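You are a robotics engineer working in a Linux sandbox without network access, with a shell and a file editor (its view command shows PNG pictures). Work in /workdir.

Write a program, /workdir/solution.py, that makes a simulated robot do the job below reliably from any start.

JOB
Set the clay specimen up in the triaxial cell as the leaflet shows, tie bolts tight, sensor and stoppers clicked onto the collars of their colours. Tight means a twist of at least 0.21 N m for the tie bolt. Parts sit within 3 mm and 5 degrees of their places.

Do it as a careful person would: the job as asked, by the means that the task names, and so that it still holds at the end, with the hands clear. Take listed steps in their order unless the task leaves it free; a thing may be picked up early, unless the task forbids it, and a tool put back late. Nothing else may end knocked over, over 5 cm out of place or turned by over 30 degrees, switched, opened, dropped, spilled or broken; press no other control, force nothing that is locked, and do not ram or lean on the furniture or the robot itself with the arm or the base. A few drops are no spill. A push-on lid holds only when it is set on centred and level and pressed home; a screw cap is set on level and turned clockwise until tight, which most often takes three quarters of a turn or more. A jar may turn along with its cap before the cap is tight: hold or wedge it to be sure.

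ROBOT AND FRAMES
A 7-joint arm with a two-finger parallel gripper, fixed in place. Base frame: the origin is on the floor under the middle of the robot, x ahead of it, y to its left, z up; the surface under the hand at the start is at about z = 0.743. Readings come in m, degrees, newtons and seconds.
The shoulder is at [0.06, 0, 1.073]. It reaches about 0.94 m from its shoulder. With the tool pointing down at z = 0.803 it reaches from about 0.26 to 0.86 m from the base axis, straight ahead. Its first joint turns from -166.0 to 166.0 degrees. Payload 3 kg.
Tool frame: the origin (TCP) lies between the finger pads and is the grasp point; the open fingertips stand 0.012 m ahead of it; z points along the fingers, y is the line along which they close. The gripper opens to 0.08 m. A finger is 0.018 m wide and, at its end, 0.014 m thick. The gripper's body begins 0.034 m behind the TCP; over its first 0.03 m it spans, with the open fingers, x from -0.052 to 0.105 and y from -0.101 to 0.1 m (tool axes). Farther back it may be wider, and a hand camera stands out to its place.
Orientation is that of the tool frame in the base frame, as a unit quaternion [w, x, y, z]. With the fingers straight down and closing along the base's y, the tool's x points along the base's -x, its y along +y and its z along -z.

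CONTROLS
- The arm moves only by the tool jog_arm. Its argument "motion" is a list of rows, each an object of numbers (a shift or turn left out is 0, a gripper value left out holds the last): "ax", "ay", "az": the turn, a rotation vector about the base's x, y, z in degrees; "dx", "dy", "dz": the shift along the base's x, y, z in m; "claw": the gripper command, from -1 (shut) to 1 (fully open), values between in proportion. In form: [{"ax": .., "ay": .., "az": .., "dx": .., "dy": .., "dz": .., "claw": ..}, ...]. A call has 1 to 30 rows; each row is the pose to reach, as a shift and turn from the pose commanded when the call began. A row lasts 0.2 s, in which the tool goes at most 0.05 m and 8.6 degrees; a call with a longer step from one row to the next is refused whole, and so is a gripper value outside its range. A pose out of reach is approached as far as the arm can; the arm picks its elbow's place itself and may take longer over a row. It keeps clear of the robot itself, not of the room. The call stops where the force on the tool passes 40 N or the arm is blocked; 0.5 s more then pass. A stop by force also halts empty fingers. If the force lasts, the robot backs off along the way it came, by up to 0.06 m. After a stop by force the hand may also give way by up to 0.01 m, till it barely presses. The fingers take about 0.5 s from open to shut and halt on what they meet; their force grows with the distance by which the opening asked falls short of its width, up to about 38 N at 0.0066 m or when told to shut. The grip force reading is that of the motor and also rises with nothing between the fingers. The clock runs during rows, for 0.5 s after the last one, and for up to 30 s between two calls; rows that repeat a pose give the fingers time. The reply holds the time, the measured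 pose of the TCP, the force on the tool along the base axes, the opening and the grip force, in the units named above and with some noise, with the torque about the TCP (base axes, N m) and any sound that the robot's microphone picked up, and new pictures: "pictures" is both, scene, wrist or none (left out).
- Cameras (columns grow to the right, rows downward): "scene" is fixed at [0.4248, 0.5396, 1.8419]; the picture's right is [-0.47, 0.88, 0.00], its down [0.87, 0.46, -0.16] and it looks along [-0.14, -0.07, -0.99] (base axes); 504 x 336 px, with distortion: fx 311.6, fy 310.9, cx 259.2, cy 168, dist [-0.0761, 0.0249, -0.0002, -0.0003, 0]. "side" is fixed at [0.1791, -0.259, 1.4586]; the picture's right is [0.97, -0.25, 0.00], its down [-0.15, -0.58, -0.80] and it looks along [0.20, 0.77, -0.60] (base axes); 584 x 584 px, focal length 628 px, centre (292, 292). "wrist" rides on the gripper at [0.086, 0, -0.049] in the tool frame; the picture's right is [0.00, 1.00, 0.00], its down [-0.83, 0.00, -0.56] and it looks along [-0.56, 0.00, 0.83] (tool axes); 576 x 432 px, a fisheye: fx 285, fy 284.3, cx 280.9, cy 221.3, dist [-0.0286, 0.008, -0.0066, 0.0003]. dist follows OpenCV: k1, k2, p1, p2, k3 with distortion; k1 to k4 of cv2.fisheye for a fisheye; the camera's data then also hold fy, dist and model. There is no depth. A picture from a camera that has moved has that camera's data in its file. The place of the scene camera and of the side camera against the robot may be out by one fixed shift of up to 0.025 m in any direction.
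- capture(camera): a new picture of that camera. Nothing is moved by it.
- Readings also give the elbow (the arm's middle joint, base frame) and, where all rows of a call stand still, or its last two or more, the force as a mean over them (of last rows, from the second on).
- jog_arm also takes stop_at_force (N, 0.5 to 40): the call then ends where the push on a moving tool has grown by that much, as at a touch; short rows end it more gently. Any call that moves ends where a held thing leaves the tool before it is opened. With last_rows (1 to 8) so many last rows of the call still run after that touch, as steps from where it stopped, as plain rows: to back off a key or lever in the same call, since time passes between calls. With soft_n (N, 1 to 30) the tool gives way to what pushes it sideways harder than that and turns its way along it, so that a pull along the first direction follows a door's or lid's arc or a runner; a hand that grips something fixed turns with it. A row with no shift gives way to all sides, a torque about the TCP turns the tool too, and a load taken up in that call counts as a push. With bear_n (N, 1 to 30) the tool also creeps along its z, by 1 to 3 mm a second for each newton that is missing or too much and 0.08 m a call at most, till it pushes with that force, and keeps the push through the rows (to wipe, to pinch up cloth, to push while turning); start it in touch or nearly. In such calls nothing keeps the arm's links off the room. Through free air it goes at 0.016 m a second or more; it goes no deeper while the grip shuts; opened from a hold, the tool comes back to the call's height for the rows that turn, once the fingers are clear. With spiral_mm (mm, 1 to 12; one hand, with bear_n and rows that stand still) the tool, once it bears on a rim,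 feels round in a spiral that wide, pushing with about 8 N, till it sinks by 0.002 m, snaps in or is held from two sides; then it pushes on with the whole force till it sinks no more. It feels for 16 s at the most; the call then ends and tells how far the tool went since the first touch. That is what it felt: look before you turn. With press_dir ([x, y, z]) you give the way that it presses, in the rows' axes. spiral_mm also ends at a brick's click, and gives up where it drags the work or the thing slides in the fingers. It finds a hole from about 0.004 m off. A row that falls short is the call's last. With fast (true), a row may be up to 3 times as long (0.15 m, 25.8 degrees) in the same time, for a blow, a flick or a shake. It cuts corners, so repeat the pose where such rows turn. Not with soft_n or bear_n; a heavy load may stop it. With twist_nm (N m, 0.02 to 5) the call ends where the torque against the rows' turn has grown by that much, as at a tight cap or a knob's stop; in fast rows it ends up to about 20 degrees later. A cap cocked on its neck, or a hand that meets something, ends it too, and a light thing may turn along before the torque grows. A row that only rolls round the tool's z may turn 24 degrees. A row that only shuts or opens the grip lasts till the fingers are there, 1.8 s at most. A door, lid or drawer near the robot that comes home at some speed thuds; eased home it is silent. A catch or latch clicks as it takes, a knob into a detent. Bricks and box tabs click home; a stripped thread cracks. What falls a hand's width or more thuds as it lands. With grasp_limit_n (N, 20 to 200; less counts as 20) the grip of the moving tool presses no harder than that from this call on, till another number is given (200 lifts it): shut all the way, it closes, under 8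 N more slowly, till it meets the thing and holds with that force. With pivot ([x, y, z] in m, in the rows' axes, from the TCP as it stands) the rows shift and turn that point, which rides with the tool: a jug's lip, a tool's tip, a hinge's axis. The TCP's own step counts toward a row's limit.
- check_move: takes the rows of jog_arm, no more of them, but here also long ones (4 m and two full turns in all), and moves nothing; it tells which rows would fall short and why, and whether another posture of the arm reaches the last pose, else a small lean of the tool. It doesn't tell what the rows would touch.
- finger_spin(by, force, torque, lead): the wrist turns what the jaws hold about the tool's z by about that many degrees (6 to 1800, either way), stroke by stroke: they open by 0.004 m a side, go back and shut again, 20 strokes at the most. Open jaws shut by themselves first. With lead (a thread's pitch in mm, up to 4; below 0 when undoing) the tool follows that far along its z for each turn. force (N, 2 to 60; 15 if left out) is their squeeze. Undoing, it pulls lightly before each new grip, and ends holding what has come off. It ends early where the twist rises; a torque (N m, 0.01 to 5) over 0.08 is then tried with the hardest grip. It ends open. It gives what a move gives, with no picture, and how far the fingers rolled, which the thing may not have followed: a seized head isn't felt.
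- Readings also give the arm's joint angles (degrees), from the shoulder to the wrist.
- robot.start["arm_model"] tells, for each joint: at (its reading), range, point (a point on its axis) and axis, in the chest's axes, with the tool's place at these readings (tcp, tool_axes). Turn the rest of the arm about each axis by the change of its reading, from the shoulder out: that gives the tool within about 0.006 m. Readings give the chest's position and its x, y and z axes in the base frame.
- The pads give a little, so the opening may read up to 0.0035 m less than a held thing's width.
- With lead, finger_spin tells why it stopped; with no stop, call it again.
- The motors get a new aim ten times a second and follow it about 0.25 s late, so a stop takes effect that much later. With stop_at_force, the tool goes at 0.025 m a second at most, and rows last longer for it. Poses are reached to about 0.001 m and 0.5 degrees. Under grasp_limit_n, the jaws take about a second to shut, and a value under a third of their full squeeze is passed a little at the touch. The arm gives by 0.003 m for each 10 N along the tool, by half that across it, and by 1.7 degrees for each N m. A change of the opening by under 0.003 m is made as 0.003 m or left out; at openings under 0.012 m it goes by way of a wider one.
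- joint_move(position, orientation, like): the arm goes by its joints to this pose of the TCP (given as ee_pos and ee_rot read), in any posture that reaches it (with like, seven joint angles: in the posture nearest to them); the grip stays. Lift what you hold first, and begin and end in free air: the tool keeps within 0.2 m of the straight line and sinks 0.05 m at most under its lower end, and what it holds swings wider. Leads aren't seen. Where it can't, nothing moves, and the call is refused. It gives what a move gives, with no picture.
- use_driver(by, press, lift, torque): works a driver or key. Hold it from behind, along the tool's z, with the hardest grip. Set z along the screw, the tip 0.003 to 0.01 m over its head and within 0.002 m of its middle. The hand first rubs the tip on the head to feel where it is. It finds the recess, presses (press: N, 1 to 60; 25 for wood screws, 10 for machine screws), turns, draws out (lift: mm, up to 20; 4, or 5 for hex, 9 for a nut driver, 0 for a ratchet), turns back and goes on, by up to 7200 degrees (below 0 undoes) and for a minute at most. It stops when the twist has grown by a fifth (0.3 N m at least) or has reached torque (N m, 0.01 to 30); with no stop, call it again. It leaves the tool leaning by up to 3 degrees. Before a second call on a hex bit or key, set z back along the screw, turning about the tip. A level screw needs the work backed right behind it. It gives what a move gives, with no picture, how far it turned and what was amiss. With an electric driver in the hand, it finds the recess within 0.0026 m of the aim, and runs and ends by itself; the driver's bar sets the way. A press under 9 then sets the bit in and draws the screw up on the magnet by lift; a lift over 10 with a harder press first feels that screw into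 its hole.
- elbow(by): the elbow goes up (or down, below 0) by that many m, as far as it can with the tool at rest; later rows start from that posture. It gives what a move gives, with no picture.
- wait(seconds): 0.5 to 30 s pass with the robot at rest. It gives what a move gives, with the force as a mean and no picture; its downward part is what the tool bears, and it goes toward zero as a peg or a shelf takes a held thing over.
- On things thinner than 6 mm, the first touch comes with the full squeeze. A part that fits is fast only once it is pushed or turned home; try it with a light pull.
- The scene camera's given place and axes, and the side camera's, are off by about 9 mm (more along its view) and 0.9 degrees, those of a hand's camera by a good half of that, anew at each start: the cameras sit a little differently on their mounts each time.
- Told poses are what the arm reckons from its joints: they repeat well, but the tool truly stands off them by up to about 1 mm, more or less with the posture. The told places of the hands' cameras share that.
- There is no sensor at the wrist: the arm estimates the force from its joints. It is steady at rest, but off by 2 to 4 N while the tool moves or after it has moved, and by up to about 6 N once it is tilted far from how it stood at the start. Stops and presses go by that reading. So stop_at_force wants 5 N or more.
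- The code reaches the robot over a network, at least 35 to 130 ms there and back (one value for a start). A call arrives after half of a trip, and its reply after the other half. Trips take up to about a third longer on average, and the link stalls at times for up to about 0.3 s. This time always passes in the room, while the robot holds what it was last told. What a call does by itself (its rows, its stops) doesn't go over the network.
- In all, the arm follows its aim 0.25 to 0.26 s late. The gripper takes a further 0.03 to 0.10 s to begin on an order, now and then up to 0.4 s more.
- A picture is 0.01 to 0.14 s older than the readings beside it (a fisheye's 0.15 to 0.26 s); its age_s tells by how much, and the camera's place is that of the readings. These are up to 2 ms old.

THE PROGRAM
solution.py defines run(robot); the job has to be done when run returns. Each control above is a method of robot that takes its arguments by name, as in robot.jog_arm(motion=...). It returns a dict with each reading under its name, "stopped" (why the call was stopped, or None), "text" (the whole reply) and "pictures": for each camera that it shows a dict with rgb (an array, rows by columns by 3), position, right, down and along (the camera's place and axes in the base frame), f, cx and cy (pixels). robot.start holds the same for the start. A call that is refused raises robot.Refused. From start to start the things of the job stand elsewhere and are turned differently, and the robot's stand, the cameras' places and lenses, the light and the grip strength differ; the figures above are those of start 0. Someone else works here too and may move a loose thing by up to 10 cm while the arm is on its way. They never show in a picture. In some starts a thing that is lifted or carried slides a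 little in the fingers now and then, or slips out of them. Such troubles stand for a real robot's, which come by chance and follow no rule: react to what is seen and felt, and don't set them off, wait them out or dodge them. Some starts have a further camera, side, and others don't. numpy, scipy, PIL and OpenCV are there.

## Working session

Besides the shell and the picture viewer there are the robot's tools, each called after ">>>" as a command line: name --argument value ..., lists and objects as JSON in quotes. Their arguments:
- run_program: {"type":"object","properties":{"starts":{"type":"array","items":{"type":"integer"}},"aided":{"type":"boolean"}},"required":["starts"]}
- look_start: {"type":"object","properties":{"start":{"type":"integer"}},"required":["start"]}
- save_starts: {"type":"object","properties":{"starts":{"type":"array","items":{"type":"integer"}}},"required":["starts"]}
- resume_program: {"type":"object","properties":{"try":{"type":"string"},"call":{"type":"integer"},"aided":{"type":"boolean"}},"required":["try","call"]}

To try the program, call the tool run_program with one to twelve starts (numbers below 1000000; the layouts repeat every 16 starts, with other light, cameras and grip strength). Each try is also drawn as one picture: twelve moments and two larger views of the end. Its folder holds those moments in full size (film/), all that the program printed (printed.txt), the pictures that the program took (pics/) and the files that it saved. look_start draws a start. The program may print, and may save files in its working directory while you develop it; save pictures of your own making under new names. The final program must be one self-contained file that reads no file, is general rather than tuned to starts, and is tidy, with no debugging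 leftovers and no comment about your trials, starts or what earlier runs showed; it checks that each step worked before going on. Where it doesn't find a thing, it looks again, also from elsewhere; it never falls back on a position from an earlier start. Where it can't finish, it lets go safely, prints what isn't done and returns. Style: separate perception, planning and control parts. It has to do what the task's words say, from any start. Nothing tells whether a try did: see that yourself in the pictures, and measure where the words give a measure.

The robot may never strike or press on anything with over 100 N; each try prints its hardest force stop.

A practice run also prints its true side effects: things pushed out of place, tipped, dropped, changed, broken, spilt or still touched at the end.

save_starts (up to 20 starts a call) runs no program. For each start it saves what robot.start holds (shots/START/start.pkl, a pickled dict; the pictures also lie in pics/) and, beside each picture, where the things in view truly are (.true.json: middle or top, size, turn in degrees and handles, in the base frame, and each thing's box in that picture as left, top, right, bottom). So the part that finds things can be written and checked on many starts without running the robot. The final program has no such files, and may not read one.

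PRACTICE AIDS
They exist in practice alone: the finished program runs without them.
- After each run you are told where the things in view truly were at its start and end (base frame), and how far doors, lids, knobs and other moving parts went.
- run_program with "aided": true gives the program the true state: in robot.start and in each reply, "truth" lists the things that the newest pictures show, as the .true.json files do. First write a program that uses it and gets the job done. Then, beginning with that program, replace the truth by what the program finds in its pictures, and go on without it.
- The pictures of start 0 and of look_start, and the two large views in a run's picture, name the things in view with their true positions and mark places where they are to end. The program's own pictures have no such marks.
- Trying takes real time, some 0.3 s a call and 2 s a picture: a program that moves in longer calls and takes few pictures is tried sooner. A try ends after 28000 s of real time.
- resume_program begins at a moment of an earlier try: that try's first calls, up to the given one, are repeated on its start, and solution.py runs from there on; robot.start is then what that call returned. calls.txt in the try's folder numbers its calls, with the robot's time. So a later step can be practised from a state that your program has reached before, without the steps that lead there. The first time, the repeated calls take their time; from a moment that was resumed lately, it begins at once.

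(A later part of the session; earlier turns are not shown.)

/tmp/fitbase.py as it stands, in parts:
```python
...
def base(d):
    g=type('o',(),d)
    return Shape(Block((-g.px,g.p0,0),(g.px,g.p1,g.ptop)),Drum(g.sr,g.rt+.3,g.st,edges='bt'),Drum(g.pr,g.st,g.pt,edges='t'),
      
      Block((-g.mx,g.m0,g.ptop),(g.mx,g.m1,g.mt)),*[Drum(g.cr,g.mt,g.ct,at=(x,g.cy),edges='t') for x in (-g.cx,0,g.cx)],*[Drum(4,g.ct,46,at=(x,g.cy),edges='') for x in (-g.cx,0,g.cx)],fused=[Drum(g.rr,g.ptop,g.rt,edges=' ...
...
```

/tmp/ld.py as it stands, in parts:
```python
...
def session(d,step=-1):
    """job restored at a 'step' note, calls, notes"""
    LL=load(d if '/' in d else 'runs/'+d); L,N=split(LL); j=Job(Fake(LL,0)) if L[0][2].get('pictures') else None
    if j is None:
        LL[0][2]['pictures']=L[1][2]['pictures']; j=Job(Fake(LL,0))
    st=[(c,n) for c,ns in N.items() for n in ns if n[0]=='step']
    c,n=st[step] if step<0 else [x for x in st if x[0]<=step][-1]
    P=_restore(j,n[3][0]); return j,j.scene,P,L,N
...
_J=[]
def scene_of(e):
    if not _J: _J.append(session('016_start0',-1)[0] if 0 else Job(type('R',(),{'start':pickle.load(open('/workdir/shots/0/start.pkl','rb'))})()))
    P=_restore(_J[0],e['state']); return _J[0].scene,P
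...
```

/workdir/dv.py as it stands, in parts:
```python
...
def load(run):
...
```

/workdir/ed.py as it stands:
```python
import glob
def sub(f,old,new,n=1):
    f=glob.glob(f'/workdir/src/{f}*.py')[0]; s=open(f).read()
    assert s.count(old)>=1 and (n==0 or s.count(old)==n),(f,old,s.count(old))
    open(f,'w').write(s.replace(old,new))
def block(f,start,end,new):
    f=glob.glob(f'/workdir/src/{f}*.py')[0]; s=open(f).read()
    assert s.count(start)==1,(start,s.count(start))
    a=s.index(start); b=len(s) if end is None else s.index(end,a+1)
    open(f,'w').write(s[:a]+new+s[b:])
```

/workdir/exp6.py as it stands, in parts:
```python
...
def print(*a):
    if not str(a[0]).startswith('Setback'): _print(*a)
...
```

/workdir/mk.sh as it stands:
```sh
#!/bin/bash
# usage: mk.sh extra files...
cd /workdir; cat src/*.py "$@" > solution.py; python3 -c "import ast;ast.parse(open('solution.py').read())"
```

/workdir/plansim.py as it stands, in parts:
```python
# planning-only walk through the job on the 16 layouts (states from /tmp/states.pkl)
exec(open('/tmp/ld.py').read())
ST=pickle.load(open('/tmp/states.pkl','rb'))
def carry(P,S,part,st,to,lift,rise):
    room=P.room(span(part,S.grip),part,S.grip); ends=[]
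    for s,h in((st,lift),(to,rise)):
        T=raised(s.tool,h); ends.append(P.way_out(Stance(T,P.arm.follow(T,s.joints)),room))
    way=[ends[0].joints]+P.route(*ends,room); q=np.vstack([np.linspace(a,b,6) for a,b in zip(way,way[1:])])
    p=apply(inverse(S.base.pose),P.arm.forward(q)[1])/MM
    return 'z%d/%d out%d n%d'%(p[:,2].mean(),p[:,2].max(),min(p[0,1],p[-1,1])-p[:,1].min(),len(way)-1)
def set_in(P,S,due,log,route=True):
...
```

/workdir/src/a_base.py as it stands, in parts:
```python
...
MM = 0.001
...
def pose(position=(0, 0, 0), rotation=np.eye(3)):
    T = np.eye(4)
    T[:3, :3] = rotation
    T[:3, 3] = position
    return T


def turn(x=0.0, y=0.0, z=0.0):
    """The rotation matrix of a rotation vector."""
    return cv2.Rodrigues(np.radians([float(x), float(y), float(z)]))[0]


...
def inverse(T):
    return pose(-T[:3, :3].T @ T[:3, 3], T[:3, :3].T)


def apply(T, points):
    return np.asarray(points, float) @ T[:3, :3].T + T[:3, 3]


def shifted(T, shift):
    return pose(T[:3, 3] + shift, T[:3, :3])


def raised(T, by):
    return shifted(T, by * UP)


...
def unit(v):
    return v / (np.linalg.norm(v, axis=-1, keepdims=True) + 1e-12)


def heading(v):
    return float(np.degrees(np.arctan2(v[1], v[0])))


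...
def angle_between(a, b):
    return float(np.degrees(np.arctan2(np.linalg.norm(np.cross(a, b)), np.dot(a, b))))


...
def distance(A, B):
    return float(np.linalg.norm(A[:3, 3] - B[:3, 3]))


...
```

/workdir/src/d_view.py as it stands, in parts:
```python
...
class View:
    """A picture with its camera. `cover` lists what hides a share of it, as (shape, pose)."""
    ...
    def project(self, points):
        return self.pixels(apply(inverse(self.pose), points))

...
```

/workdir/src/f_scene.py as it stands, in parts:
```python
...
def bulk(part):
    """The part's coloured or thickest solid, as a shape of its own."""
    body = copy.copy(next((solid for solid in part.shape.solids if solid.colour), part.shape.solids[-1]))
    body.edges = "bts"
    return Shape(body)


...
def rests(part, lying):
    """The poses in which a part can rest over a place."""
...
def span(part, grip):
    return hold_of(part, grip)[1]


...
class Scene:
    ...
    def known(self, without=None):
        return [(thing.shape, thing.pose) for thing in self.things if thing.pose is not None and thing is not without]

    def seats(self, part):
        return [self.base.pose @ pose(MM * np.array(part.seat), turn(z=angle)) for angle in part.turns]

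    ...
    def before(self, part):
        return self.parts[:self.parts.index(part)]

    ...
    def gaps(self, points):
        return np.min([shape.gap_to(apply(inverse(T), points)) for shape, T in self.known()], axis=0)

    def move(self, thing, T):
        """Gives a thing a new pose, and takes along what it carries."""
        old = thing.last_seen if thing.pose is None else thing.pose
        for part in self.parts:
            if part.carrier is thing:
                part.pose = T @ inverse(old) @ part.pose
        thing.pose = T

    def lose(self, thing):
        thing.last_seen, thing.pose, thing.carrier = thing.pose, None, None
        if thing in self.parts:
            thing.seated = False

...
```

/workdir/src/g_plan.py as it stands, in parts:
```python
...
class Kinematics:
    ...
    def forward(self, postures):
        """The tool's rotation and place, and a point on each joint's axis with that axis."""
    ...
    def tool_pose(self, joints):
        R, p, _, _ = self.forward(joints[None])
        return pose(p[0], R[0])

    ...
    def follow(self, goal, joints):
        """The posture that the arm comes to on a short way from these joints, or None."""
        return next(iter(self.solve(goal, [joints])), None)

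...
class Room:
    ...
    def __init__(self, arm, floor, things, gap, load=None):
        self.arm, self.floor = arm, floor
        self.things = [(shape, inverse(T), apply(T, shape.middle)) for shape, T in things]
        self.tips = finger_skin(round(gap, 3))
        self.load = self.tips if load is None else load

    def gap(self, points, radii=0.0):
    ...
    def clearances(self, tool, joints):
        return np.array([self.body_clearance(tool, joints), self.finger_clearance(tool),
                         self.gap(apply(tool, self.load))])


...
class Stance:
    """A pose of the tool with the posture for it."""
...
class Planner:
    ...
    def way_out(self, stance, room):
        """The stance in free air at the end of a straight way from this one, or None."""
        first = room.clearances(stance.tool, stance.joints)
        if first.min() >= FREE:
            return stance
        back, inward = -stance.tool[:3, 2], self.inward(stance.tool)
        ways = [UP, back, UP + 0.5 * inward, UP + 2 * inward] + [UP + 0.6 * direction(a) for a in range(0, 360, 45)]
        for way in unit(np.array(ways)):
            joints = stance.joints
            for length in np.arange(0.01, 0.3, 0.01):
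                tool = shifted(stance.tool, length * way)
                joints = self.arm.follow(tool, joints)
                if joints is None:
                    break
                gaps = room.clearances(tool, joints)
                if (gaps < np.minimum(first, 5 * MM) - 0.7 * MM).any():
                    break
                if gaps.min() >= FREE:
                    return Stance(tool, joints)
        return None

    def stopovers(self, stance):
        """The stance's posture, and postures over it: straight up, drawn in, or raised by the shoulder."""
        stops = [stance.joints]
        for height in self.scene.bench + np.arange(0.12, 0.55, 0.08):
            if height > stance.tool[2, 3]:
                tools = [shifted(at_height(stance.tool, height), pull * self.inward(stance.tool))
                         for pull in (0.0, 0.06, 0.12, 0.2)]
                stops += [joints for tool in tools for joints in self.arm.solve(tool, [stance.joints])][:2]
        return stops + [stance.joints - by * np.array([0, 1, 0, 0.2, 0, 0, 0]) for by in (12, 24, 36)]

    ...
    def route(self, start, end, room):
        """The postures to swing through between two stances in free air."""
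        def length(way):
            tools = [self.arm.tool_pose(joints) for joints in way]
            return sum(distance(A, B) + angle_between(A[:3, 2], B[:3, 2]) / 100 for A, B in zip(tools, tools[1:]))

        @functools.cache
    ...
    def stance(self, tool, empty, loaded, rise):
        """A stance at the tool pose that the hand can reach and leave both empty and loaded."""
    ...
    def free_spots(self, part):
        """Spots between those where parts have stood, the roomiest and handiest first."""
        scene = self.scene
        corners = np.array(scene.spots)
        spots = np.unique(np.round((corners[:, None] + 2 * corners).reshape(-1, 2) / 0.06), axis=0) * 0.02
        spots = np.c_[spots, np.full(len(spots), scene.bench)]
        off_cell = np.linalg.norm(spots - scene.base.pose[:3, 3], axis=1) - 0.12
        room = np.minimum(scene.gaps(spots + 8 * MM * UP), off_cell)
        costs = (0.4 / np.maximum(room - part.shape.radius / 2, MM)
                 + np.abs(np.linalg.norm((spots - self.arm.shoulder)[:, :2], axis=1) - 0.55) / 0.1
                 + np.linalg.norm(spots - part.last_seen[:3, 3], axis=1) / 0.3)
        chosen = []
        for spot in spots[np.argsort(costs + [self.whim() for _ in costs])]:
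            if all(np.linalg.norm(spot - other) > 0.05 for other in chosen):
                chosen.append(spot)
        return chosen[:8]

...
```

```bash
cd /workdir && cat > /tmp/q1.py <<'EOF'
exec(open('/workdir/plansim.py').read())
def carry(P,S,part,st,to,lift,rise):
    if part not in S.kinds['plugs']: return
    room=P.room(span(part,S.grip),part,S.grip); ends=[]
    for s,h in((st,lift),(to,rise)):
        T=raised(s.tool,h); ends.append(P.way_out(Stance(T,P.arm.follow(T,s.joints)),room))
    B=inverse(S.base.pose)
    leg=P.leg(ends[0].joints,ends[1].joints)
    q=np.vstack([np.linspace(a,b,6) for a,b in zip(leg,leg[1:])])
    c=np.array([room.clearances(P.arm.tool_pose(j),j) for j in q])/MM
    way=[ends[0].joints]+P.route(*ends,room)
    print(' ',part.name[:4],[tuple(((B@e.tool)[:3,3]/MM).round().astype(int).tolist()) for e in ends],'dq',(ends[1].joints-ends[0].joints).round().astype(int),'min',c.min(0).round(),'at',(c.argmin(0)/len(c)).round(1))
    print('      ',[tuple(x) for x in (apply(B,P.arm.forward(np.array(way))[1])/MM).round().astype(int).tolist()])
for k in eval(sys.argv[1]):
    S,N=scene_of(dict(state=ST[k])); P=_J[0].planner; log=[]; print(k,'robot',(apply(inverse(S.base.pose),P.arm.shoulder)/MM).round(), 'hull y',(apply(inverse(S.base.pose),np.c_[np.array(S.spots),np.zeros(len(S.spots))])[:,1].min()/MM).round())
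    for due in S.parts: set_in(P,S,due,log)
EOF
(python3 /tmp/q1.py '[0,2,4]' > /tmp/p0.txt 2>&1 & python3 /tmp/q1.py '[10,12,14]' > /tmp/p1.txt 2>&1; wait); cat /tmp/p0.txt /tmp/p1.txt
```

```text
0 robot [ 236. -594.  330.] hull y -208.0
  blue [(-7, -189, 51), (-49, -107, 103)] dq [  -2   -4  -14   -6  -83  -47 -175] min [14. 33. 17.] at [0.2 0.8 0.7]
       [(-7, -189, 51), (-7, -189, 120), (-21, -162, 114), (-35, -134, 108), (-49, -107, 103)]
  pres [(115, -168, 49), (273, -207, 49)] dq [-21  -5   0  10   0  -5 134] min [31. 37. 35.] at [0.  0.5 0.5]
       [(115, -169, 49), (273, -207, 49)]
  pres [(274, -206, 51), (4, -106, 190)] dq [  36  -19   13    4   78  -57 -140] min [28. 28. 35.] at [0.9 0.9 0. ]
       [(274, -206, 51), (184, -173, 97), (94, -139, 144), (4, -106, 190)]
  red  [(-128, -179, 51), (55, -103, 183)] dq [-45 -25   9  14 154  -8 -89] min [-7. 23. 24.] at [0.8 0.4 0.3]
       [(-128, -179, 51), (-88, -224, 200), (-55, -211, 200), (-23, -198, 200), (10, -185, 200), (43, -173, 200), (76, -160, 200), (55, -103, 183)]
2 robot [ 136. -710.  341.] hull y -198.0
  blue [(105, -189, 49), (-279, -143, 49)] dq [ 33  22   0 -44   0  21 -32] min [38. 32. 34.] at [0.6 0.  0. ]
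       [(105, -189, 49), (-87, -166, 49), (-279, -143, 49)]
  blue [(-287, -149, 51), (-47, -107, 103)] dq [-26 -26  -2  36 186 -62 -91] min [-6. 34. 25.] at [0.6 0.  0.9]
       [(-287, -149, 51), (-251, -197, 120), (-214, -191, 133), (-177, -186, 147), (-140, -180, 160), (-104, -175, 173), (-67, -170, 187), (-30, -164, 200), (-47, -107, 103)]
  pres [(108, -121, 179), (-279, -143, 49)] dq [ 33  31   0 -30   0   0 -96] min [-6. 12. 35.] at [0.2 0.2 0.9]
       [(108, -121, 179), (111, -181, 200), (-66, -186, 160), (-243, -191, 120), (-279, -143, 49)]
  pres [(-287, -149, 51), (3, -107, 110)] dq [-35 -28   3  40 180 -60 -91] min [-7. 15. -4.] at [0.6 0.8 0.8]
       [(-287, -149, 51), (-251, -197, 120), (-206, -192, 133), (-162, -186, 147), (-118, -181, 160), (-73, -176, 173), (-29, -170, 187), (16, -165, 200), (3, -107, 110)]
  red  [(240, -220, 51), (55, -103, 183)] dq [  16   -3   -1  -20  -84   16 -135] min [25. 26. 35.] at [0.9 0.9 0. ]
       [(240, -220, 51), (179, -181, 95), (117, -142, 139), (55, -103, 183)]
4 robot [ 211. -715.  334.] hull y -192.0
  blue [(139, -43, 61), (-50, -107, 103)] dq [ 47  -1 -10   9  -2 -66 -88] min [-5.  6. 13.] at [0.4 0.6 0.2]
       [(139, -43, 61), (145, -103, 120), (88, -123, 147), (31, -143, 173), (-26, -162, 200), (-50, -107, 103)]
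  pres [(275, -201, 51), (4, -106, 190)] dq [  34  -10    6   -6   18  -39 -137] min [28. 28. 35.] at [0.9 0.9 0. ]
       [(275, -201, 51), (139, -153, 120), (4, -106, 190)]
  red  [(40, -177, 81), (55, -103, 183)] dq [-22  -6   3  -8 144   0 -78] min [-7. 26. 40.] at [0.8 1.  0. ]
       [(40, -177, 81), (40, -177, 200), (46, -174, 200), (52, -171, 200), (58, -168, 200), (64, -165, 200), (70, -161, 200), (55, -103, 183)]
10 robot [ 269. -597.  323.] hull y -195.0
  blue [(205, -84, 49), (-243, -202, 49)] dq [ 45  15   0 -29   0  14 -42] min [-6.  2.  3.] at [0.3 0.3 0.2]
       [(205, -84, 49), (212, -144, 120), (9, -191, 120), (-195, -239, 120), (-243, -202, 49)]
  blue [(-245, -203, 51), (-54, -106, 103)] dq [ 42  -5 -66  54  45 -58 125] min [15. 31. 15.] at [0.4 0.1 0.9]
       [(-245, -203, 51), (-245, -203, 120), (-181, -170, 120), (-117, -138, 120), (-54, -106, 120), (-54, -106, 103)]
  pres [(160, -208, 49), (-242, -202, 49)] dq [ 37  26   0 -50   0  24  18] min [16. 15. 15.] at [0.3 0.2 0.2]
       [(160, -208, 49), (-17, -223, 84), (-195, -239, 120), (-242, -202, 49)]
  pres [(-243, -204, 51), (4, -106, 190)] dq [-39 -35  10  33 173 -53 -77] min [-6. 25. 35.] at [0.7 0.9 0. ]
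       [(-243, -204, 51), (-196, -241, 120), (-158, -227, 133), (-120, -213, 147), (-81, -200, 160), (-43, -186, 173), (-6, -172, 187), (32, -158, 200), (4, -106, 190)]
  red  [(68, -163, 49), (-243, -202, 49)] dq [ 27  19   0 -37   0  17 -41] min [-0. 21. 35.] at [0.2 0.2 0.1]
       [(68, -163, 49), (93, -218, 120), (-75, -210, 84), (-243, -202, 49)]
  red  [(-245, -203, 51), (55, -103, 183)] dq [-46 -53   1  70 112 -56 -86] min [-7. 22. 35.] at [0.9 0.8 0. ]
       [(-245, -203, 51), (-197, -239, 120), (-128, -219, 160), (-59, -199, 200), (10, -179, 240), (79, -158, 280), (55, -103, 183)]
12 robot [ 188. -545.  327.] hull y -178.0
  blue [(122, -71, 179), (-237, -174, 49)] dq [ 28  29  12 -18 -13 -10  55] min [-6. -5. 10.] at [0.3 0.3 0.2]
       [(122, -71, 179), (130, -130, 200), (-192, -213, 200), (-237, -174, 49)]
  blue [(-239, -172, 51), (-50, -107, 103)] dq [  19  -38  -38   65 -130  -86 -207] min [-2.  6. 12.] at [0.5 0.9 0.9]
       [(-238, -172, 51), (-150, -49, 193), (-70, -19, 305), (-50, -107, 280), (-50, -107, 191), (-50, -107, 103)]
  pres [(203, 142, 51), (4, -106, 190)] dq [  34  -69    5   92   76  -78 -170] min [-1. -5. -4.] at [0.6 0.7 0.8]
       [(203, 141, 51), (202, 111, 166), (202, 82, 280), (136, 19, 280), (70, -43, 280), (4, -106, 280), (4, -106, 235), (4, -106, 190)]
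  red  [(-45, -175, 50), (-230, -178, 40)] dq [ -16   13   31  -26    6   16 -178] min [18. 26. 24.] at [0.2 0.8 0.8]
       [(-45, -175, 50), (-115, -196, 85), (-185, -218, 120), (-230, -178, 40)]
  red  [(-239, -173, 51), (55, -103, 183)] dq [ -37  -60  -10   76   91  -60 -126] min [-7. 16. 35.] at [0.7 0.8 0. ]
       [(-239, -173, 51), (-194, -213, 200), (-105, -195, 227), (-16, -178, 253), (72, -161, 280), (55, -103, 183)]
14 robot [ 255. -630.  333.] hull y -189.0
  blue [(213, -203, 51), (-49, -107, 103)] dq [  64   12  -32  -34 -248  -38 -210] min [ 3. 31. 19.] at [0.6 0.5 0.6]
       [(213, -203, 51), (187, -198, 59), (161, -193, 66), (136, -189, 74), (110, -184, 82), (84, -179, 89), (58, -174, 97), (33, -169, 105), (7, -164, 112), (-19, -159, 120), (-49, -107, 103)]
  pres [(301, -64, 61), (4, -106, 190)] dq [  19  -15   16    3  250  -17 -101] min [26. 24. 35.] at [0.8 0.8 0.9]
       [(301, -64, 61), (271, -74, 77), (241, -85, 92), (211, -96, 107), (181, -106, 123), (150, -117, 138), (120, -128, 154), (90, -138, 169), (60, -149, 185), (30, -160, 200), (4, -106, 190)]
  red  [(308, -176, 51), (55, -103, 183)] dq [  27   -8   -1  -14  -74    2 -130] min [25. 26. 35.] at [0.9 0.9 0. ]
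       [(308, -176, 51), (224, -152, 95), (139, -128, 139), (55, -103, 183)]
```

```bash
cd /workdir && ls shots/0 shots/0/pics && cat > /tmp/q2.py <<'EOF'
exec(open('/tmp/ld.py').read())
ST=pickle.load(open('/tmp/states.pkl','rb')); ims=[]
for k in range(16):
    S,N=scene_of(dict(state=ST[k])); st=pickle.load(open(f'/workdir/shots/{k}/start.pkl','rb')); v=View(st['pictures']['scene'])
    xs,ys=np.meshgrid(np.arange(-0.6,0.6,0.003),np.arange(0.45,-0.45,-0.003)); P=apply(S.base.pose,np.c_[xs.ravel(),ys.ravel(),0*xs.ravel()])
    uv=v.project(P).reshape(*xs.shape,2).astype(np.float32); im=cv2.remap(st['pictures']['scene']['rgb'],uv[...,0],uv[...,1],1)
    for y in (-0.2,-0.3): im[int((0.45-y)/0.003),::4]=(255,0,0)
    sp=apply(inverse(S.base.pose),np.c_[np.array(S.spots),np.zeros(len(S.spots))]); h=cv2.convexHull(np.int32(np.c_[(sp[:,0]+0.6)/0.003,(0.45-sp[:,1])/0.003]))
    cv2.polylines(im,[h],True,(0,255,0),1); cv2.putText(im,str(k),(5,20),0,0.7,(255,255,0),2); ims.append(im)
cv2.imwrite('/workdir/tmp/a.png',np.vstack([np.hstack(ims[i:i+4]) for i in range(0,16,4)])[...,::-1])
EOF
python3 /tmp/q2.py
```

```text
shots/0:
pics
start.pkl

shots/0/pics:
000_scene.json
000_scene.png
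000_scene.true.json
000_side.json
000_side.png
000_side.true.json
000_wrist.json
000_wrist.png
000_wrist.true.json
```

View /workdir/tmp/a.png

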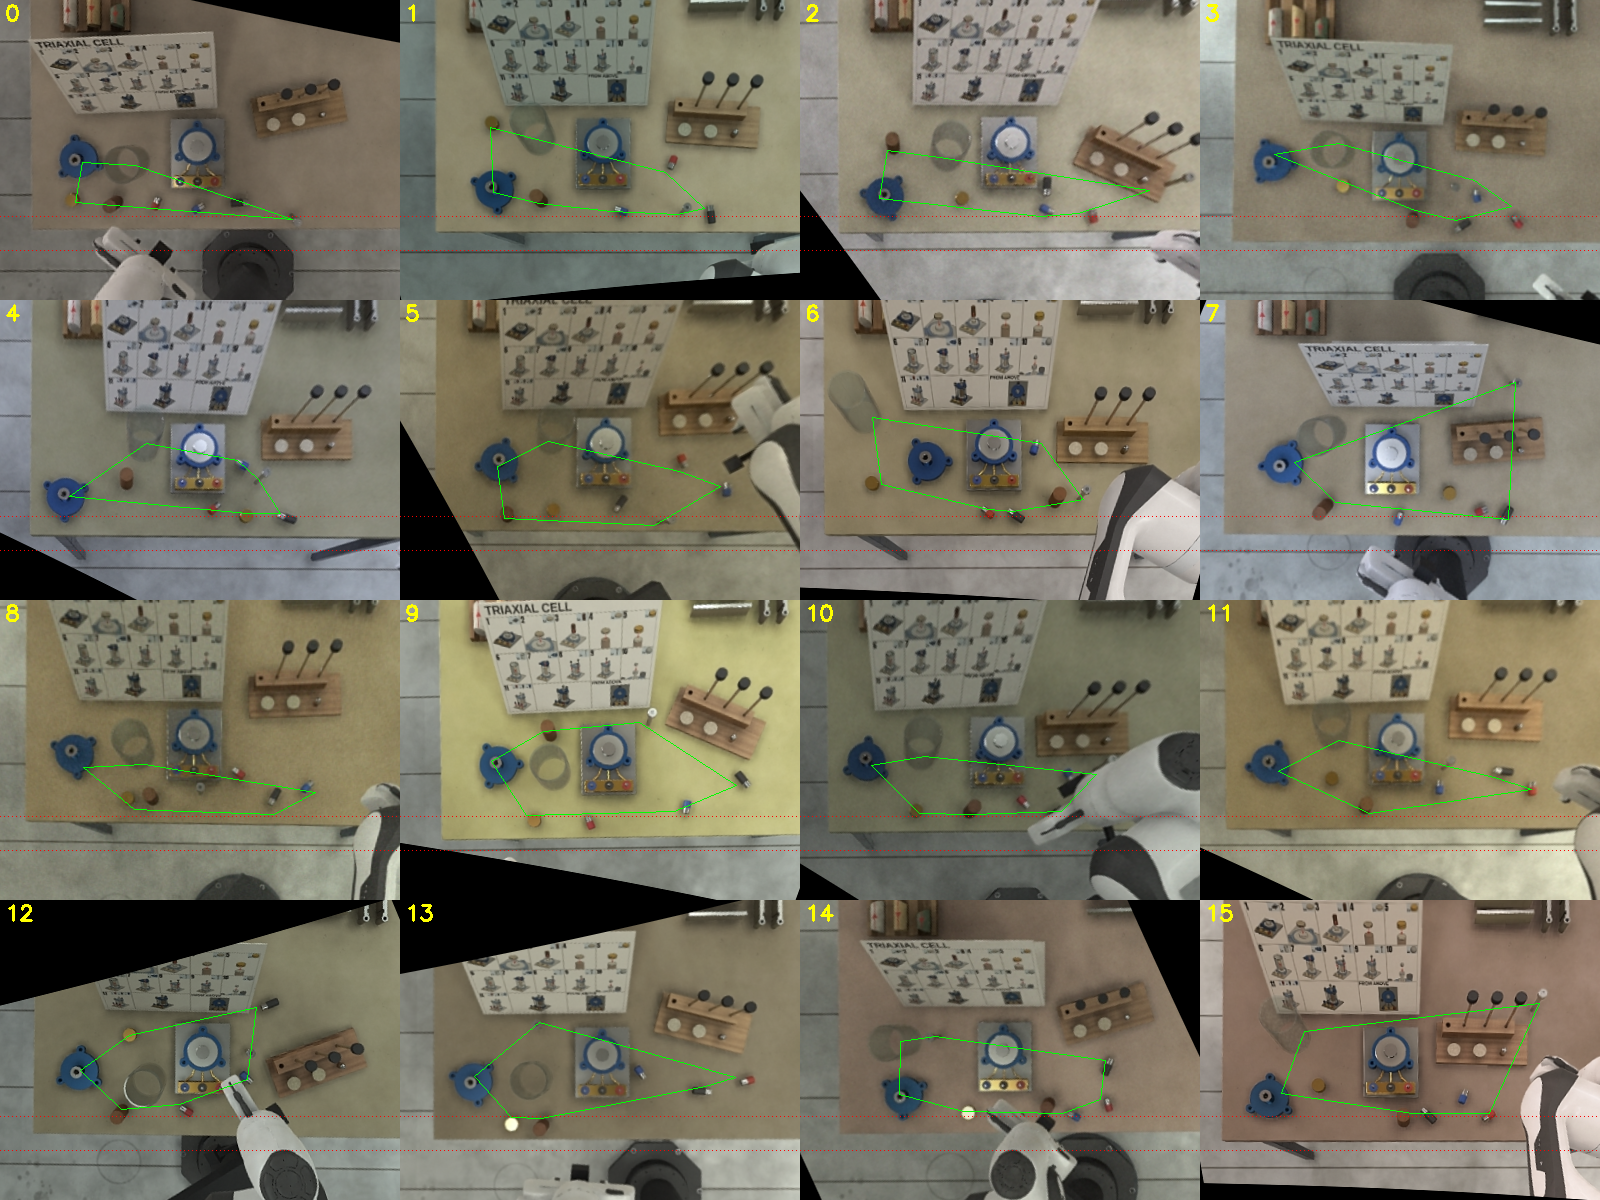

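```bash
cd /workdir && mkdir -p old/v6 && cp src/*.py old/v6/ && cat > /tmp/e.py <<'EOF'
from ed import *
sub('f_','''    def move(self, thing, T):''','''    def brink(self, points):
        """How near points come to the line of the foremost spot, beyond which the bench may end: from 0 to over 1."""
        forward = -self.base.pose[:2, 1]
        return np.maximum(1 + (np.asarray(points)[..., :2] @ forward - max(self.spots @ forward)) / 0.06, 0.0)

    def move(self, thing, T):''')
sub('g_','''        for way in unit(np.array(ways)):
            joints = stance.joints
            for length in np.arange(0.01, 0.3, 0.01):''','''        for longest, way in itertools.product((0.065, 0.3) if room.loaded else (0.3,), unit(np.array(ways))):
            joints = stance.joints
            for length in np.arange(0.01, longest, 0.01):''')
sub('g_','''        self.load = self.tips if load is None else load
''','''        self.loaded = load is not None
        self.load = load if self.loaded else self.tips
''')
sub('g_','''        for height in self.scene.bench + np.arange(0.12, 0.55, 0.08):''','''        for height in self.scene.bench + np.array([0.08, 0.12, 0.16, 0.2, 0.28, 0.36, 0.44, 0.52]):''')
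sub('g_','''            return sum(distance(A, B) + angle_between(A[:3, 2], B[:3, 2]) / 100 for A, B in zip(tools, tools[1:]))
''','''            fall = sum(T[2, 3] + 0.1 * self.scene.brink(T[:3, 3]) ** 2 for T in tools) if room.loaded else 0.0
            return fall + sum(distance(A, B) + angle_between(A[:3, 2], B[:3, 2]) / 100 for A, B in zip(tools, tools[1:]))
''')
sub('g_','''        costs = (0.4 / np.maximum(room - part.shape.radius / 2, MM)
''','''        costs = (0.4 / np.maximum(room - part.shape.radius / 2, MM) + 2 * scene.brink(spots)
''')
EOF
python3 -c "exec(open('/tmp/e.py').read())" && sed -i "s/return 'z%d\/%d out%d n%d'%(p\[:,2\].mean(),p\[:,2\].max(),min(p\[0,1\],p\[-1,1\])-p\[:,1\].min(),len(way)-1)/return 'z%d\/%d y%d\/%d n%d'%(p[:,2].mean(),p[:,2].max(),p[:,1].mean(),p[:,1].min(),len(way)-1)/" plansim.py && ./mk.sh rec.py && (python3 plansim.py 'range(0,16,2)' > /tmp/p0.txt 2>&1 & python3 plansim.py 'range(1,16,2)' > /tmp/p1.txt 2>&1; wait); cat /tmp/p0.txt /tmp/p1.txt
```

```text
0 35s parked ['sensor'] ['z64/80 y-186/-226 n4', 'z169/280 y-133/-151 n8', 'z165/200 y-187/-224 n7']
2 39s parked ['stopper', 'sensor'] ['z72/80 y-187/-216 n4', 'z132/199 y-174/-197 n8', 'z86/104 y-176/-219 n4']
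4 35s parked [] ['z143/160 y-120/-162 n5', 'z95/119 y-143/-200 n3', 'z184/200 y-167/-177 n7']
6 32s parked ['stopper'] ['z88/120 y-156/-164 n4', 'z94/119 y-154/-205 n4', 'z83/104 y-165/-196 n3']
8 31s parked [] ['z94/120 y-148/-166 n4', 'z97/119 y-139/-161 n6', 'z79/104 y-108/-109 n2']
10 38s parked ['stopper', 'sensor', 'stopper'] ['z97/120 y-128/-140 n7', 'z74/80 y-173/-217 n5', 'z181/280 y-147/-164 n7']
12 53s parked ['stopper', 'stopper'] ['z217/280 y12/-119 n7', 'z63/80 y-145/-174 n3', 'z141/164 y-137/-166 n4']
14 24s parked [] ['z88/120 y-176/-203 n10', 'z92/119 y-94/-119 n11', 'z85/104 y-149/-176 n4']
1 45s parked ['wall', 'stopper'] ['z94/120 y-157/-211 n4', 'z48/48 y-88/-138 n1', 'z77/104 y-120/-136 n3']
3 31s parked [] ['z97/120 y-146/-176 n3', 'z88/111 y-162/-192 n4', 'z94/119 y-135/-193 n3']
5 31s parked ['sensor', 'stopper'] ['z140/166 y-175/-198 n6', 'z48/48 y-93/-152 n1', 'z92/119 y-122/-150 n4']
7 21s parked [] ['z92/120 y-139/-203 n3', 'z90/111 y-150/-175 n6', 'z77/104 y-143/-176 n6']
9 51s parked ['wall', 'sensor', 'stopper'] ['z97/119 y-126/-136 n6', 'z48/48 y-173/-214 n2', 'z77/104 y-121/-136 n3']
11 37s parked ['sensor'] ['z43/48 y-102/-120 n1', 'z97/119 y-117/-120 n7', 'z85/104 y-131/-148 n4']
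13 37s parked ['stopper', 'sensor'] ['z48/48 y-100/-105 n1', 'z97/120 y-105/-119 n7', 'z95/119 y-91/-108 n3']
15 20s parked [] ['z94/120 y-138/-159 n4', 'z79/111 y-168/-185 n2', 'z94/119 y-127/-174 n3']
```

```bash
cd /workdir && cat > dropsim.py <<'EOF'
# planning-only: a part dropped at a random place near its route; usage: dropsim.py word mode n [seed]
exec(open('/workdir/plansim.py').read())
word,mode,n=sys.argv[1],sys.argv[2],int(sys.argv[3]); seed=int((sys.argv+[0])[4]); out=[]
for i in range(seed,seed+n):
    rng=np.random.default_rng(i); k=i%16; S,N=scene_of(dict(state=ST[k])); P=_J[0].planner; P.variety=0
    c=[p for p in S.parts if word in p.name]; part=c[rng.integers(len(c))]
    for p in S.before(part): p.pose,p.carrier,p.seated=S.seats(p)[0],S.base,True
    a,b=part.pose[:3,3].copy(),S.seats(part)[0][:3,3]; S.lose(part)
    while True:
        xy=(a+rng.random()*(b-a))[:2]+rng.normal(0,0.05,2)
        R=rests(part,mode=='lying'); T=shifted(pose(rotation=turn(z=rng.uniform(0,360)))@R[-1 if mode=='cap' else 0],np.r_[xy,S.bench])
        if S.gaps(apply(T,part.shape.points)).min()>0.5*MM and S.brink(apply(T,bulk(part).middle))<1.4: break
    part.pose=T; S.spots.append(T[:2,3]); L=inverse(S.base.pose)@T; log=[]; t=time.time(); gap=S.gaps.__func__(type('s',(),{'known':lambda s:S.known(part)})(),apply(T,part.shape.points)).min()
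    try: set_in(P,S,part,log); r='ok'
    except Failure as f: r='FAIL '+str(f)[:26]
    out.append(r=='ok')
    if r!='ok' or len(log)>2 or time.time()-t>20: print(i,(apply(L,bulk(part).middle)[:2]/MM).round(),'yaw',round(heading(L[:3,2])),'gap',round(gap/MM),r,[(g.hold,g.pitch) for p,c,g,_ in log],'%ds'%(time.time()-t),flush=True)
print(word,mode,sum(out),'of',n)
EOF
(for a in 'bolt lying' 'piston lying'; do python3 dropsim.py $a 24; done > /tmp/p0.txt 2>&1 & for a in 'specimen lying' 'stopper cap' 'stopper lying' 'disc up' 'ball up'; do python3 dropsim.py $a 24; done > /tmp/p1.txt 2>&1; wait); cat /tmp/p0.txt /tmp/p1.txt
```

```text
3 [160. -25.] yaw 149 gap 13 FAIL loop [(115, -30), (115, 0), (115, 0), (115, 0), (115, 0)] 8s
10 [101.  54.] yaw -99 gap 3 FAIL the hand has no room at th [] 3s
11 [188. 162.] yaw -123 gap 18 FAIL the hand has no room at th [] 6s
13 [98. 38.] yaw 114 gap 5 ok [(19.0, -20), (115, -30), (168.5, -48)] 11s
14 [218. 162.] yaw -77 gap 9 FAIL the hand has no room at th [] 3s
15 [101. -98.] yaw -100 gap 2 FAIL the hand has no room at th [] 3s
16 [137. 140.] yaw -86 gap 6 FAIL the hand has no room at th [] 2s
17 [493. 104.] yaw 127 gap 17 FAIL the hand has no room at th [] 6s
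19 [102. -77.] yaw -155 gap 11 FAIL loop [(65, 20), (115, 0), (115, 0), (115, 0), (115, 0)] 8s
21 [186. 178.] yaw -73 gap 15 FAIL the hand has no room at th [] 3s
22 [249. 104.] yaw -86 gap 16 ok [(19.0, 0), (168.5, 0), (168.5, -48)] 12s
23 [-1. 93.] yaw -5 gap 1 FAIL the hand has no room at th [] 2s
bolt lying 14 of 24
4 [ 90. -58.] yaw 107 gap 1 FAIL the hand has no room at th [] 1s
6 [176.  75.] yaw -103 gap 1 FAIL the hand has no room at th [] 1s
7 [214. 102.] yaw -7 gap 5 FAIL the hand has no room at th [] 1s
12 [121.  61.] yaw 97 gap 30 FAIL the hand has no room at th [] 5s
20 [119.  27.] yaw -127 gap 18 FAIL the hand has no room at th [] 6s
23 [115.  70.] yaw 98 gap 23 FAIL the hand has no room at th [] 5s
piston lying 18 of 24
0 [-202. -116.] yaw 162 gap 1 FAIL no place [] 0s
2 [-300.    3.] yaw 111 gap 39 ok [(118, 0), (38, 20), (60, -48)] 11s
6 [143.  71.] yaw -103 gap 6 ok [(27, -20), (60, 10), (60, -48)] 10s
9 [-135.   70.] yaw 127 gap 15 ok [(118, 0), (38, 10), (60, -48)] 11s
specimen lying 23 of 24
2 [ 153. -100.] yaw -97 gap 46 FAIL no place [] 1s
3 [ 303. -159.] yaw -138 gap 165 FAIL no place [] 1s
4 [ 91. -47.] yaw -148 gap 2 ok [(27, -52), (27, 0), (27, -48)] 10s
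5 [ 163. -126.] yaw 176 gap 73 ok [(27, -48), (27, 0), (27, -48)] 11s
6 [ 139. -127.] yaw -126 gap 49 ok [(27, -48), (27, 0), (27, -48)] 15s
9 [  64. -197.] yaw -100 gap 62 ok [(27, -48), (27, 0), (27, -48)] 11s
10 [  87. -207.] yaw 176 gap 73 FAIL no place [] 1s
11 [ 91. -68.] yaw -161 gap 2 ok [(27, -48), (27, 0), (27, -48)] 11s
14 [170. -66.] yaw -173 gap 67 FAIL no place [] 1s
15 [  87. -204.] yaw 159 gap 70 FAIL no place [] 1s
17 [238. -91.] yaw 159 gap 90 FAIL no place [] 1s
18 [ 167. -129.] yaw -97 gap 65 FAIL no place [] 1s
19 [ 108. -113.] yaw -138 gap 19 ok [(27, -48), (27, 0), (27, -48)] 10s
20 [ 95. -71.] yaw -148 gap 5 ok [(27, -48), (27, 0), (27, -48)] 9s
22 [  43. -201.] yaw -126 gap 67 ok [(27, -48), (27, 0), (27, -48)] 14s
stopper cap 17 of 24
20 [ 95. -71.] yaw -168 gap 2 ok [(27, -48), (27, 0), (27, -48)] 9s
stopper lying 24 of 24
disc up 24 of 24
1 [164.  54.] yaw -21 gap 15 FAIL the hand has no room at th [] 5s
23 [122.  10.] yaw -5 gap 35 FAIL the hand has no room at th [] 14s
ball up 22 of 24
```

```bash
cd /workdir && cat slips.py; ls runs | tr '\n' ' '; python3 slips.py 020 021 022 023 024 2>&1 | tail -40
```

```text
# slips.py RUNS : every slip-out: time since grip, height, speed, where it ended
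exec(open('/tmp/ld.py').read())
def stream(d):
    with open(d+'/log.pkl','rb') as f:
        while True:
            try: yield pickle.load(f)
            except EOFError: return
for a in sys.argv[1].split(','):
  for d in runs(int(a)):
    n=-1; last=None; pend=None; prev=None; out=[]; cnt=0
    for k,kw,r in stream(d):
        if k=='note':
            if r[0]=='gap': g=(n,last['time_s'],np.array(last['ee_pos']),r[1]); cnt+=1
            if r[0]=='setback' and 'slipped' in r[3][0]:
                p=np.array(last['ee_pos']); pend=(g[3],p)
                print(d[-11:],n,g[3],lastk,'dt %.1f'%(last['time_s']-g[1]),'moved',((p-g[2])/MM).round(),end=' ')
            continue
        n+=1
        if isinstance(r,dict):
            last=r; lastk=k
            if pend and r.get('pictures') and r.get('truth'):
                x=true_of(pend[0],pend[1],r['truth'])
                print('->',x and (((np.array(x['centre'])-g[2])/MM).round(),x['tilt'])); pend=None
    if pend: print()
020_start1 020_start2 020_start6 020_start9 021_start0 021_start2 021_start3 021_start4 021_start5 021_start6 021_start7 021_start9 022_start10 022_start11 022_start12 022_start13 022_start14 022_start15 022_start6 022_start8 023_start0 023_start1 023_start3 023_start5 024_start32 024_start33 024_start34 024_start35 024_start36 024_start37 024_start38 024_start39 025_start40 025_start41 025_start43 025_start44 025_start45 025_start46 025_start47 025_start48 025_start49 025_start50 /020_start2 249 tie bolt 1 jog_arm dt 1.7 moved [ 0. -1. 43.] -> (array([ -1.,  -2., -87.]), 3)
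/020_start6 333 cell wall jog_arm dt 355.4 moved [-312. -283.  207.] -> (array([-398., -258.,  -47.]), 118)
```

```bash
cd /workdir && python3 slips.py 21,22,23,24 2>&1 | tail -40; python3 drops.py 25 2>&1 | cut -c1-150 | tail -130
```

```text
022_start11 676 blue stopper joint_move dt 9.8 moved [-44.  43.  94.] -> (array([-38., -14.,  -5.]), 90)
022_start11 879 pressure sensor joint_move dt 7.0 moved [-38. -25.  94.] -> (array([ 0., -9., 11.]), 180)
022_start15 120 clay specimen jog_arm dt 4.9 moved [ 0. -0. 34.] -> (array([  1.,  -1., -25.]), 0)
024_start33 247 cell head joint_move dt 7.6 moved [ 30. -74. 128.] -> (array([  9., -46., -13.]), 0)
024_start33 623 pressure sensor jog_arm dt 3.0 moved [ 0.  0. 20.] -> (array([14.,  1., -6.]), 90)
024_start34 80 lower porous disc joint_move dt 10.6 moved [-18.  94. 135.] -> (array([-13.,  86., -32.]), 0)
024_start35 572 blue stopper joint_move dt 12.4 moved [-58.   1. 192.] -> (array([  28., -117.,   -4.]), 90)
024_start36 319 tie bolt 3 jog_arm dt 2.8 moved [-0. -0. 46.] -> (array([ -4.,  -6., -85.]), 3)
024_start36 746 red stopper joint_move dt 11.9 moved [ -1. -34. 140.] -> (array([  50.,  -25., -744.]), 90)
024_start37 643 red stopper jog_arm dt 2.7 moved [ 0.  1. 21.] -> (array([ 3., -6., -3.]), 90)
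024_start39 91 lower porous disc joint_move dt 12.1 moved [-70. 140. 112.] -> (array([  0.,   1., -11.]), 180)
024_start39 142 clay specimen jog_arm dt 5.1 moved [ 0.  0. 35.] -> (array([ -3.,   4., -25.]), 0)
== 40
70 lower disc 210 94 81 > 209 95 25 t0 err 2 
123 specimen -122 -179 38 > -123 -179 38 t0 err 1 
181 upper disc 285 96 179 > 284 97 25 t0 err 1 
238 platen -95 -105 142 > -117 -146 8 t0 err 1 
292 wall -167 -44 33 > -194 -69 65 t0 err 211 lower disc notfound*2,specimen notfound*3,FAIL
1029 head 0 1 221 > 0 10 178 t0 err 1 noroom wall*3,FAIL
1058 blue 310 -111 91 > 285 -245 11 t92 err 1 FAIL
1176 sensor 222 -194 44 > 235 -167 11 t90 err 1 slipped,FAIL
1296 red 112 -92 35 > 132 -105 11 t90 err 1 
== 41
87 lower disc 138 68 137 > 178 77 12 t0 err 2 
117 piston 123 48 31 > 122 60 43 t0 err 1 
171 wall -167 -81 34 > -167 -72 64 t0 err 1 
201 specimen 0 0 65 > 175 -193 18 t90 err 273 
315 upper disc 295 59 80 > 296 58 24 t0 err 1 
375 platen 0 0 147 > 0 -2 140 t0 err 1 upper disc notfound*4,noroom upper disc,FAIL
863 head -314 -45 84 > -323 -30 20 t0 err 2 bolt 1 slipped
952 bolt 1 275 137 79 > 276 138 97 t2 err 2 
1021 bolt 2 150 82 165 > 0 61 113 t0 err 139 noroom bolt 2*4,FAIL
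1050 bolt 3 61 -25 198 > 77 -3 87 t6 err 157 left,noroom bolt 3*2,FAIL
1171 ball 100 25 244 > 131 32 7 t8 err 1 piston notfound,noroom piston*3,FAIL
1246 blue -95 -73 246 > -220 -66 10 t90 err 1 
1341 sensor 280 -201 30 > 282 -175 10 t90 err 1 slipped,arm was stopped: stopped in ro
1482 red 265 -208 30 > 272 -188 10 t90 err 1 
== 43
83 lower disc 0 0 59 > 0 0 47 t0 err 1 
137 specimen 0 0 64 > 92 -72 28 t106 err 10 noroom lower disc*3,FAIL
180 upper disc 0 -3 78 > 4 -14 47 t0 err 1 platen left
250 platen -49 -94 104 > -271 -69 7 t0 err 210 
337 wall 0 0 159 > 0 0 95 t0 err 1 platen notfound*4,FAIL
505 head -365 -63 25 > -360 -55 20 t0 err 1 
570 bolt 1 0 62 182 > -4 59 115 t7 err 6 
636 bolt 2 204 91 121 > 296 42 33 t104 err 216 noroom bolt 2*4,FAIL
709 bolt 3 53 -31 183 > 54 -30 113 t0 err 1 noroom piston*5,FAIL
773 blue -34 -131 71 > -66 -224 10 t90 err 0 
846 sensor 234 -133 45 > 269 -108 10 t90 err 0 
917 red 56 -119 79 > 73 -184 10 t90 err 1 
== 44
72 lower disc 255 -134 180 > 256 -123 12 t0 err 1 
132 specimen 0 0 65 > -235 -175 56 t0 err None 
232 upper disc 332 -57 212 > 332 -58 24 t0 err 1 
294 platen 0 0 147 > 4 -6 141 t0 err 1 noroom specimen,lower disc notfound*5,FAIL
807 wall 0 0 164 > 0 -1 95 t0 err 2 
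860 head -65 13 216 > None err None notfound*5,FAIL
1053 blue 141 -85 129 > None err None noroom blue*4,FAIL
1082 sensor -101 -20 209 > None err None 
1173 red -308 -38 85 > None err None left*3,FAIL
== 45
81 lower disc 54 31 98 > 104 49 3 t0 err 1 
135 specimen 0 0 65 > 214 -34 56 t1 err None 
195 upper disc 280 68 81 > 280 68 25 t0 err 1 
250 platen -264 -202 34 > -264 -202 7 t0 err 0 slipped
332 wall -193 -67 34 > -192 -66 64 t0 err 0 
393 head 0 1 221 > 4 6 181 t4 err 7 platen notfound*5,FAIL
655 sensor 74 -141 225 > 43 -208 11 t90 err 1 
720 red 407 -82 35 > 429 -76 11 t90 err 1 
== 46
74 lower disc 223 54 177 > 224 53 25 t0 err 1 
126 specimen 70 -94 86 > 163 -112 18 t90 err 0 
211 upper disc 0 0 141 > -2 -1 130 t0 err 0 
267 platen -109 -184 67 > -108 -185 7 t0 err 1 
327 wall 18 -5 171 > 0 0 95 t0 err 1 lower disc notfound,specimen notfound,upper disc notfound,platen notfo
719 head -300 -133 25 > -300 -143 20 t0 err 1 
782 bolt 1 0 62 182 > 1 63 118 t2 err 1 
847 bolt 2 288 137 77 > 289 139 97 t2 err 1 sensor left
924 bolt 3 53 -31 177 > 54 -28 118 t4 err 4 
989 piston -160 41 205 > -175 41 44 t0 err 0 noroom ball*5,FAIL
1076 blue 186 -188 46 > 209 -200 10 t90 err 1 
1171 sensor 135 -84 155 > 69 -52 38 t180 err 2 did not go down,there is no place to put senso*4,FAIL
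1289 red 223 -111 80 > 261 -142 10 t90 err 0 
== 47
87 lower disc 26 -53 108 > 52 -38 33 t1 err 138 left,slipped,left*2,notfound,FAIL
208 specimen 9 -24 105 > 107 -77 18 t90 err 1 noroom specimen*4,FAIL
232 upper disc 110 -17 184 > 87 -8 12 t31 err 63 
284 platen -6 -1 102 > -136 19 7 t180 err 1 
342 wall 0 0 164 > 0 0 95 t0 err 1 platen notfound*4,FAIL
575 head -282 -202 99 > -292 -184 20 t0 err 1 
638 bolt 1 0 61 183 > 0 61 114 t0 err 1 bolt 2 slipped
732 bolt 2 -54 -30 231 > 0 61 114 t0 err 224 noroom bolt 2*3,FAIL
762 bolt 3 53 -30 177 > 53 -30 114 t0 err 1 sensor left,sensor notfound*4,FAIL
1032 piston 0 0 209 > 0 -2 224 t4 err 12 
1096 ball 0 0 275 > 551 250 7 t153 err 603 notfound*5,FAIL
1216 blue 117 -111 98 > 182 -77 10 t90 err 0 
1325 red 722 -43 30 > 707 -22 10 t90 err 1 slipped
== 48
68 lower disc 0 0 59 > 0 0 48 t0 err 0 
122 specimen 3 -7 91 > -26 -79 49 t91 err 28 notfound,left,noroom specimen*4,FAIL
307 platen -1 1 131 > 5 2 59 t0 err 1 
361 wall 0 0 159 > 120 25 50 t90 err 121 platen notfound*4,FAIL
518 blue -69 -72 119 > -222 85 11 t90 err 16 noroom blue*4,FAIL
570 sensor 221 -122 107 > 182 -101 11 t90 err 0 FAIL
695 red -8 -135 85 > -3 -197 11 t90 err 1 arm was stopped: stopped in ro
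== 49
71 lower disc 236 39 170 > 236 39 24 t0 err 1 
127 specimen -1 0 59 > -105 -76 18 t90 err 1 noroom specimen*4,FAIL
174 upper disc 0 0 58 > 0 0 54 t0 err 1 
224 wall -191 25 33 > -187 27 64 t0 err 1 
284 platen 0 0 71 > 119 6 7 t0 err 0 
373 head 0 0 171 > -332 -138 38 t1 err None 
444 bolt 1 0 62 183 > 0 61 114 t0 err 2 
510 bolt 2 324 96 77 > 326 99 97 t2 err 1 
576 bolt 3 52 -31 183 > 53 -32 113 t0 err 1 
641 piston 4 -29 252 > 5 -40 217 t0 err 242 notfound,noroom piston*4,FAIL
726 blue 44 -233 87 > 99 -209 10 t90 err 1 
818 sensor 41 -153 79 > 322 -353 -729 t90 err 874 notfound*2,left,notfound*2,FAIL
1042 red 271 -152 45 > 258 -100 10 t90 err 1 
== 50
82 lower disc 0 0 94 > 0 0 47 t0 err 0 
137 specimen 0 0 65 > -326 -1 98 t1 err None 
208 upper disc 83 -6 167 > 0 -1 47 t0 err 120 
265 platen -136 -152 24 > -135 -161 7 t0 err 1 
326 wall 0 0 165 > 0 0 95 t0 err 1 lower disc notfound*5,FAIL
1171 head 0 0 205 > -7 -6 177 t0 err 1 
1232 bolt 1 1 62 183 > 0 61 114 t0 err 2 
1300 bolt 2 -53 -31 203 > -54 -32 118 t5 err 6 
1365 bolt 3 53 -32 183 > 54 -31 114 t0 err 0 
1428 piston 173 -3 215 > 167 12 9 t86 err 1 slipped,noroom piston*2,FAIL
1550 blue 120 -197 45 > 102 -186 10 t90 err 1 slipped
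1634 sensor 108 -196 193 > 109 -159 10 t90 err 1 
1732 red 104 -112 121 > 153 -34 10 t90 err 0 slipped,arm was stopped: stopped in ro
```

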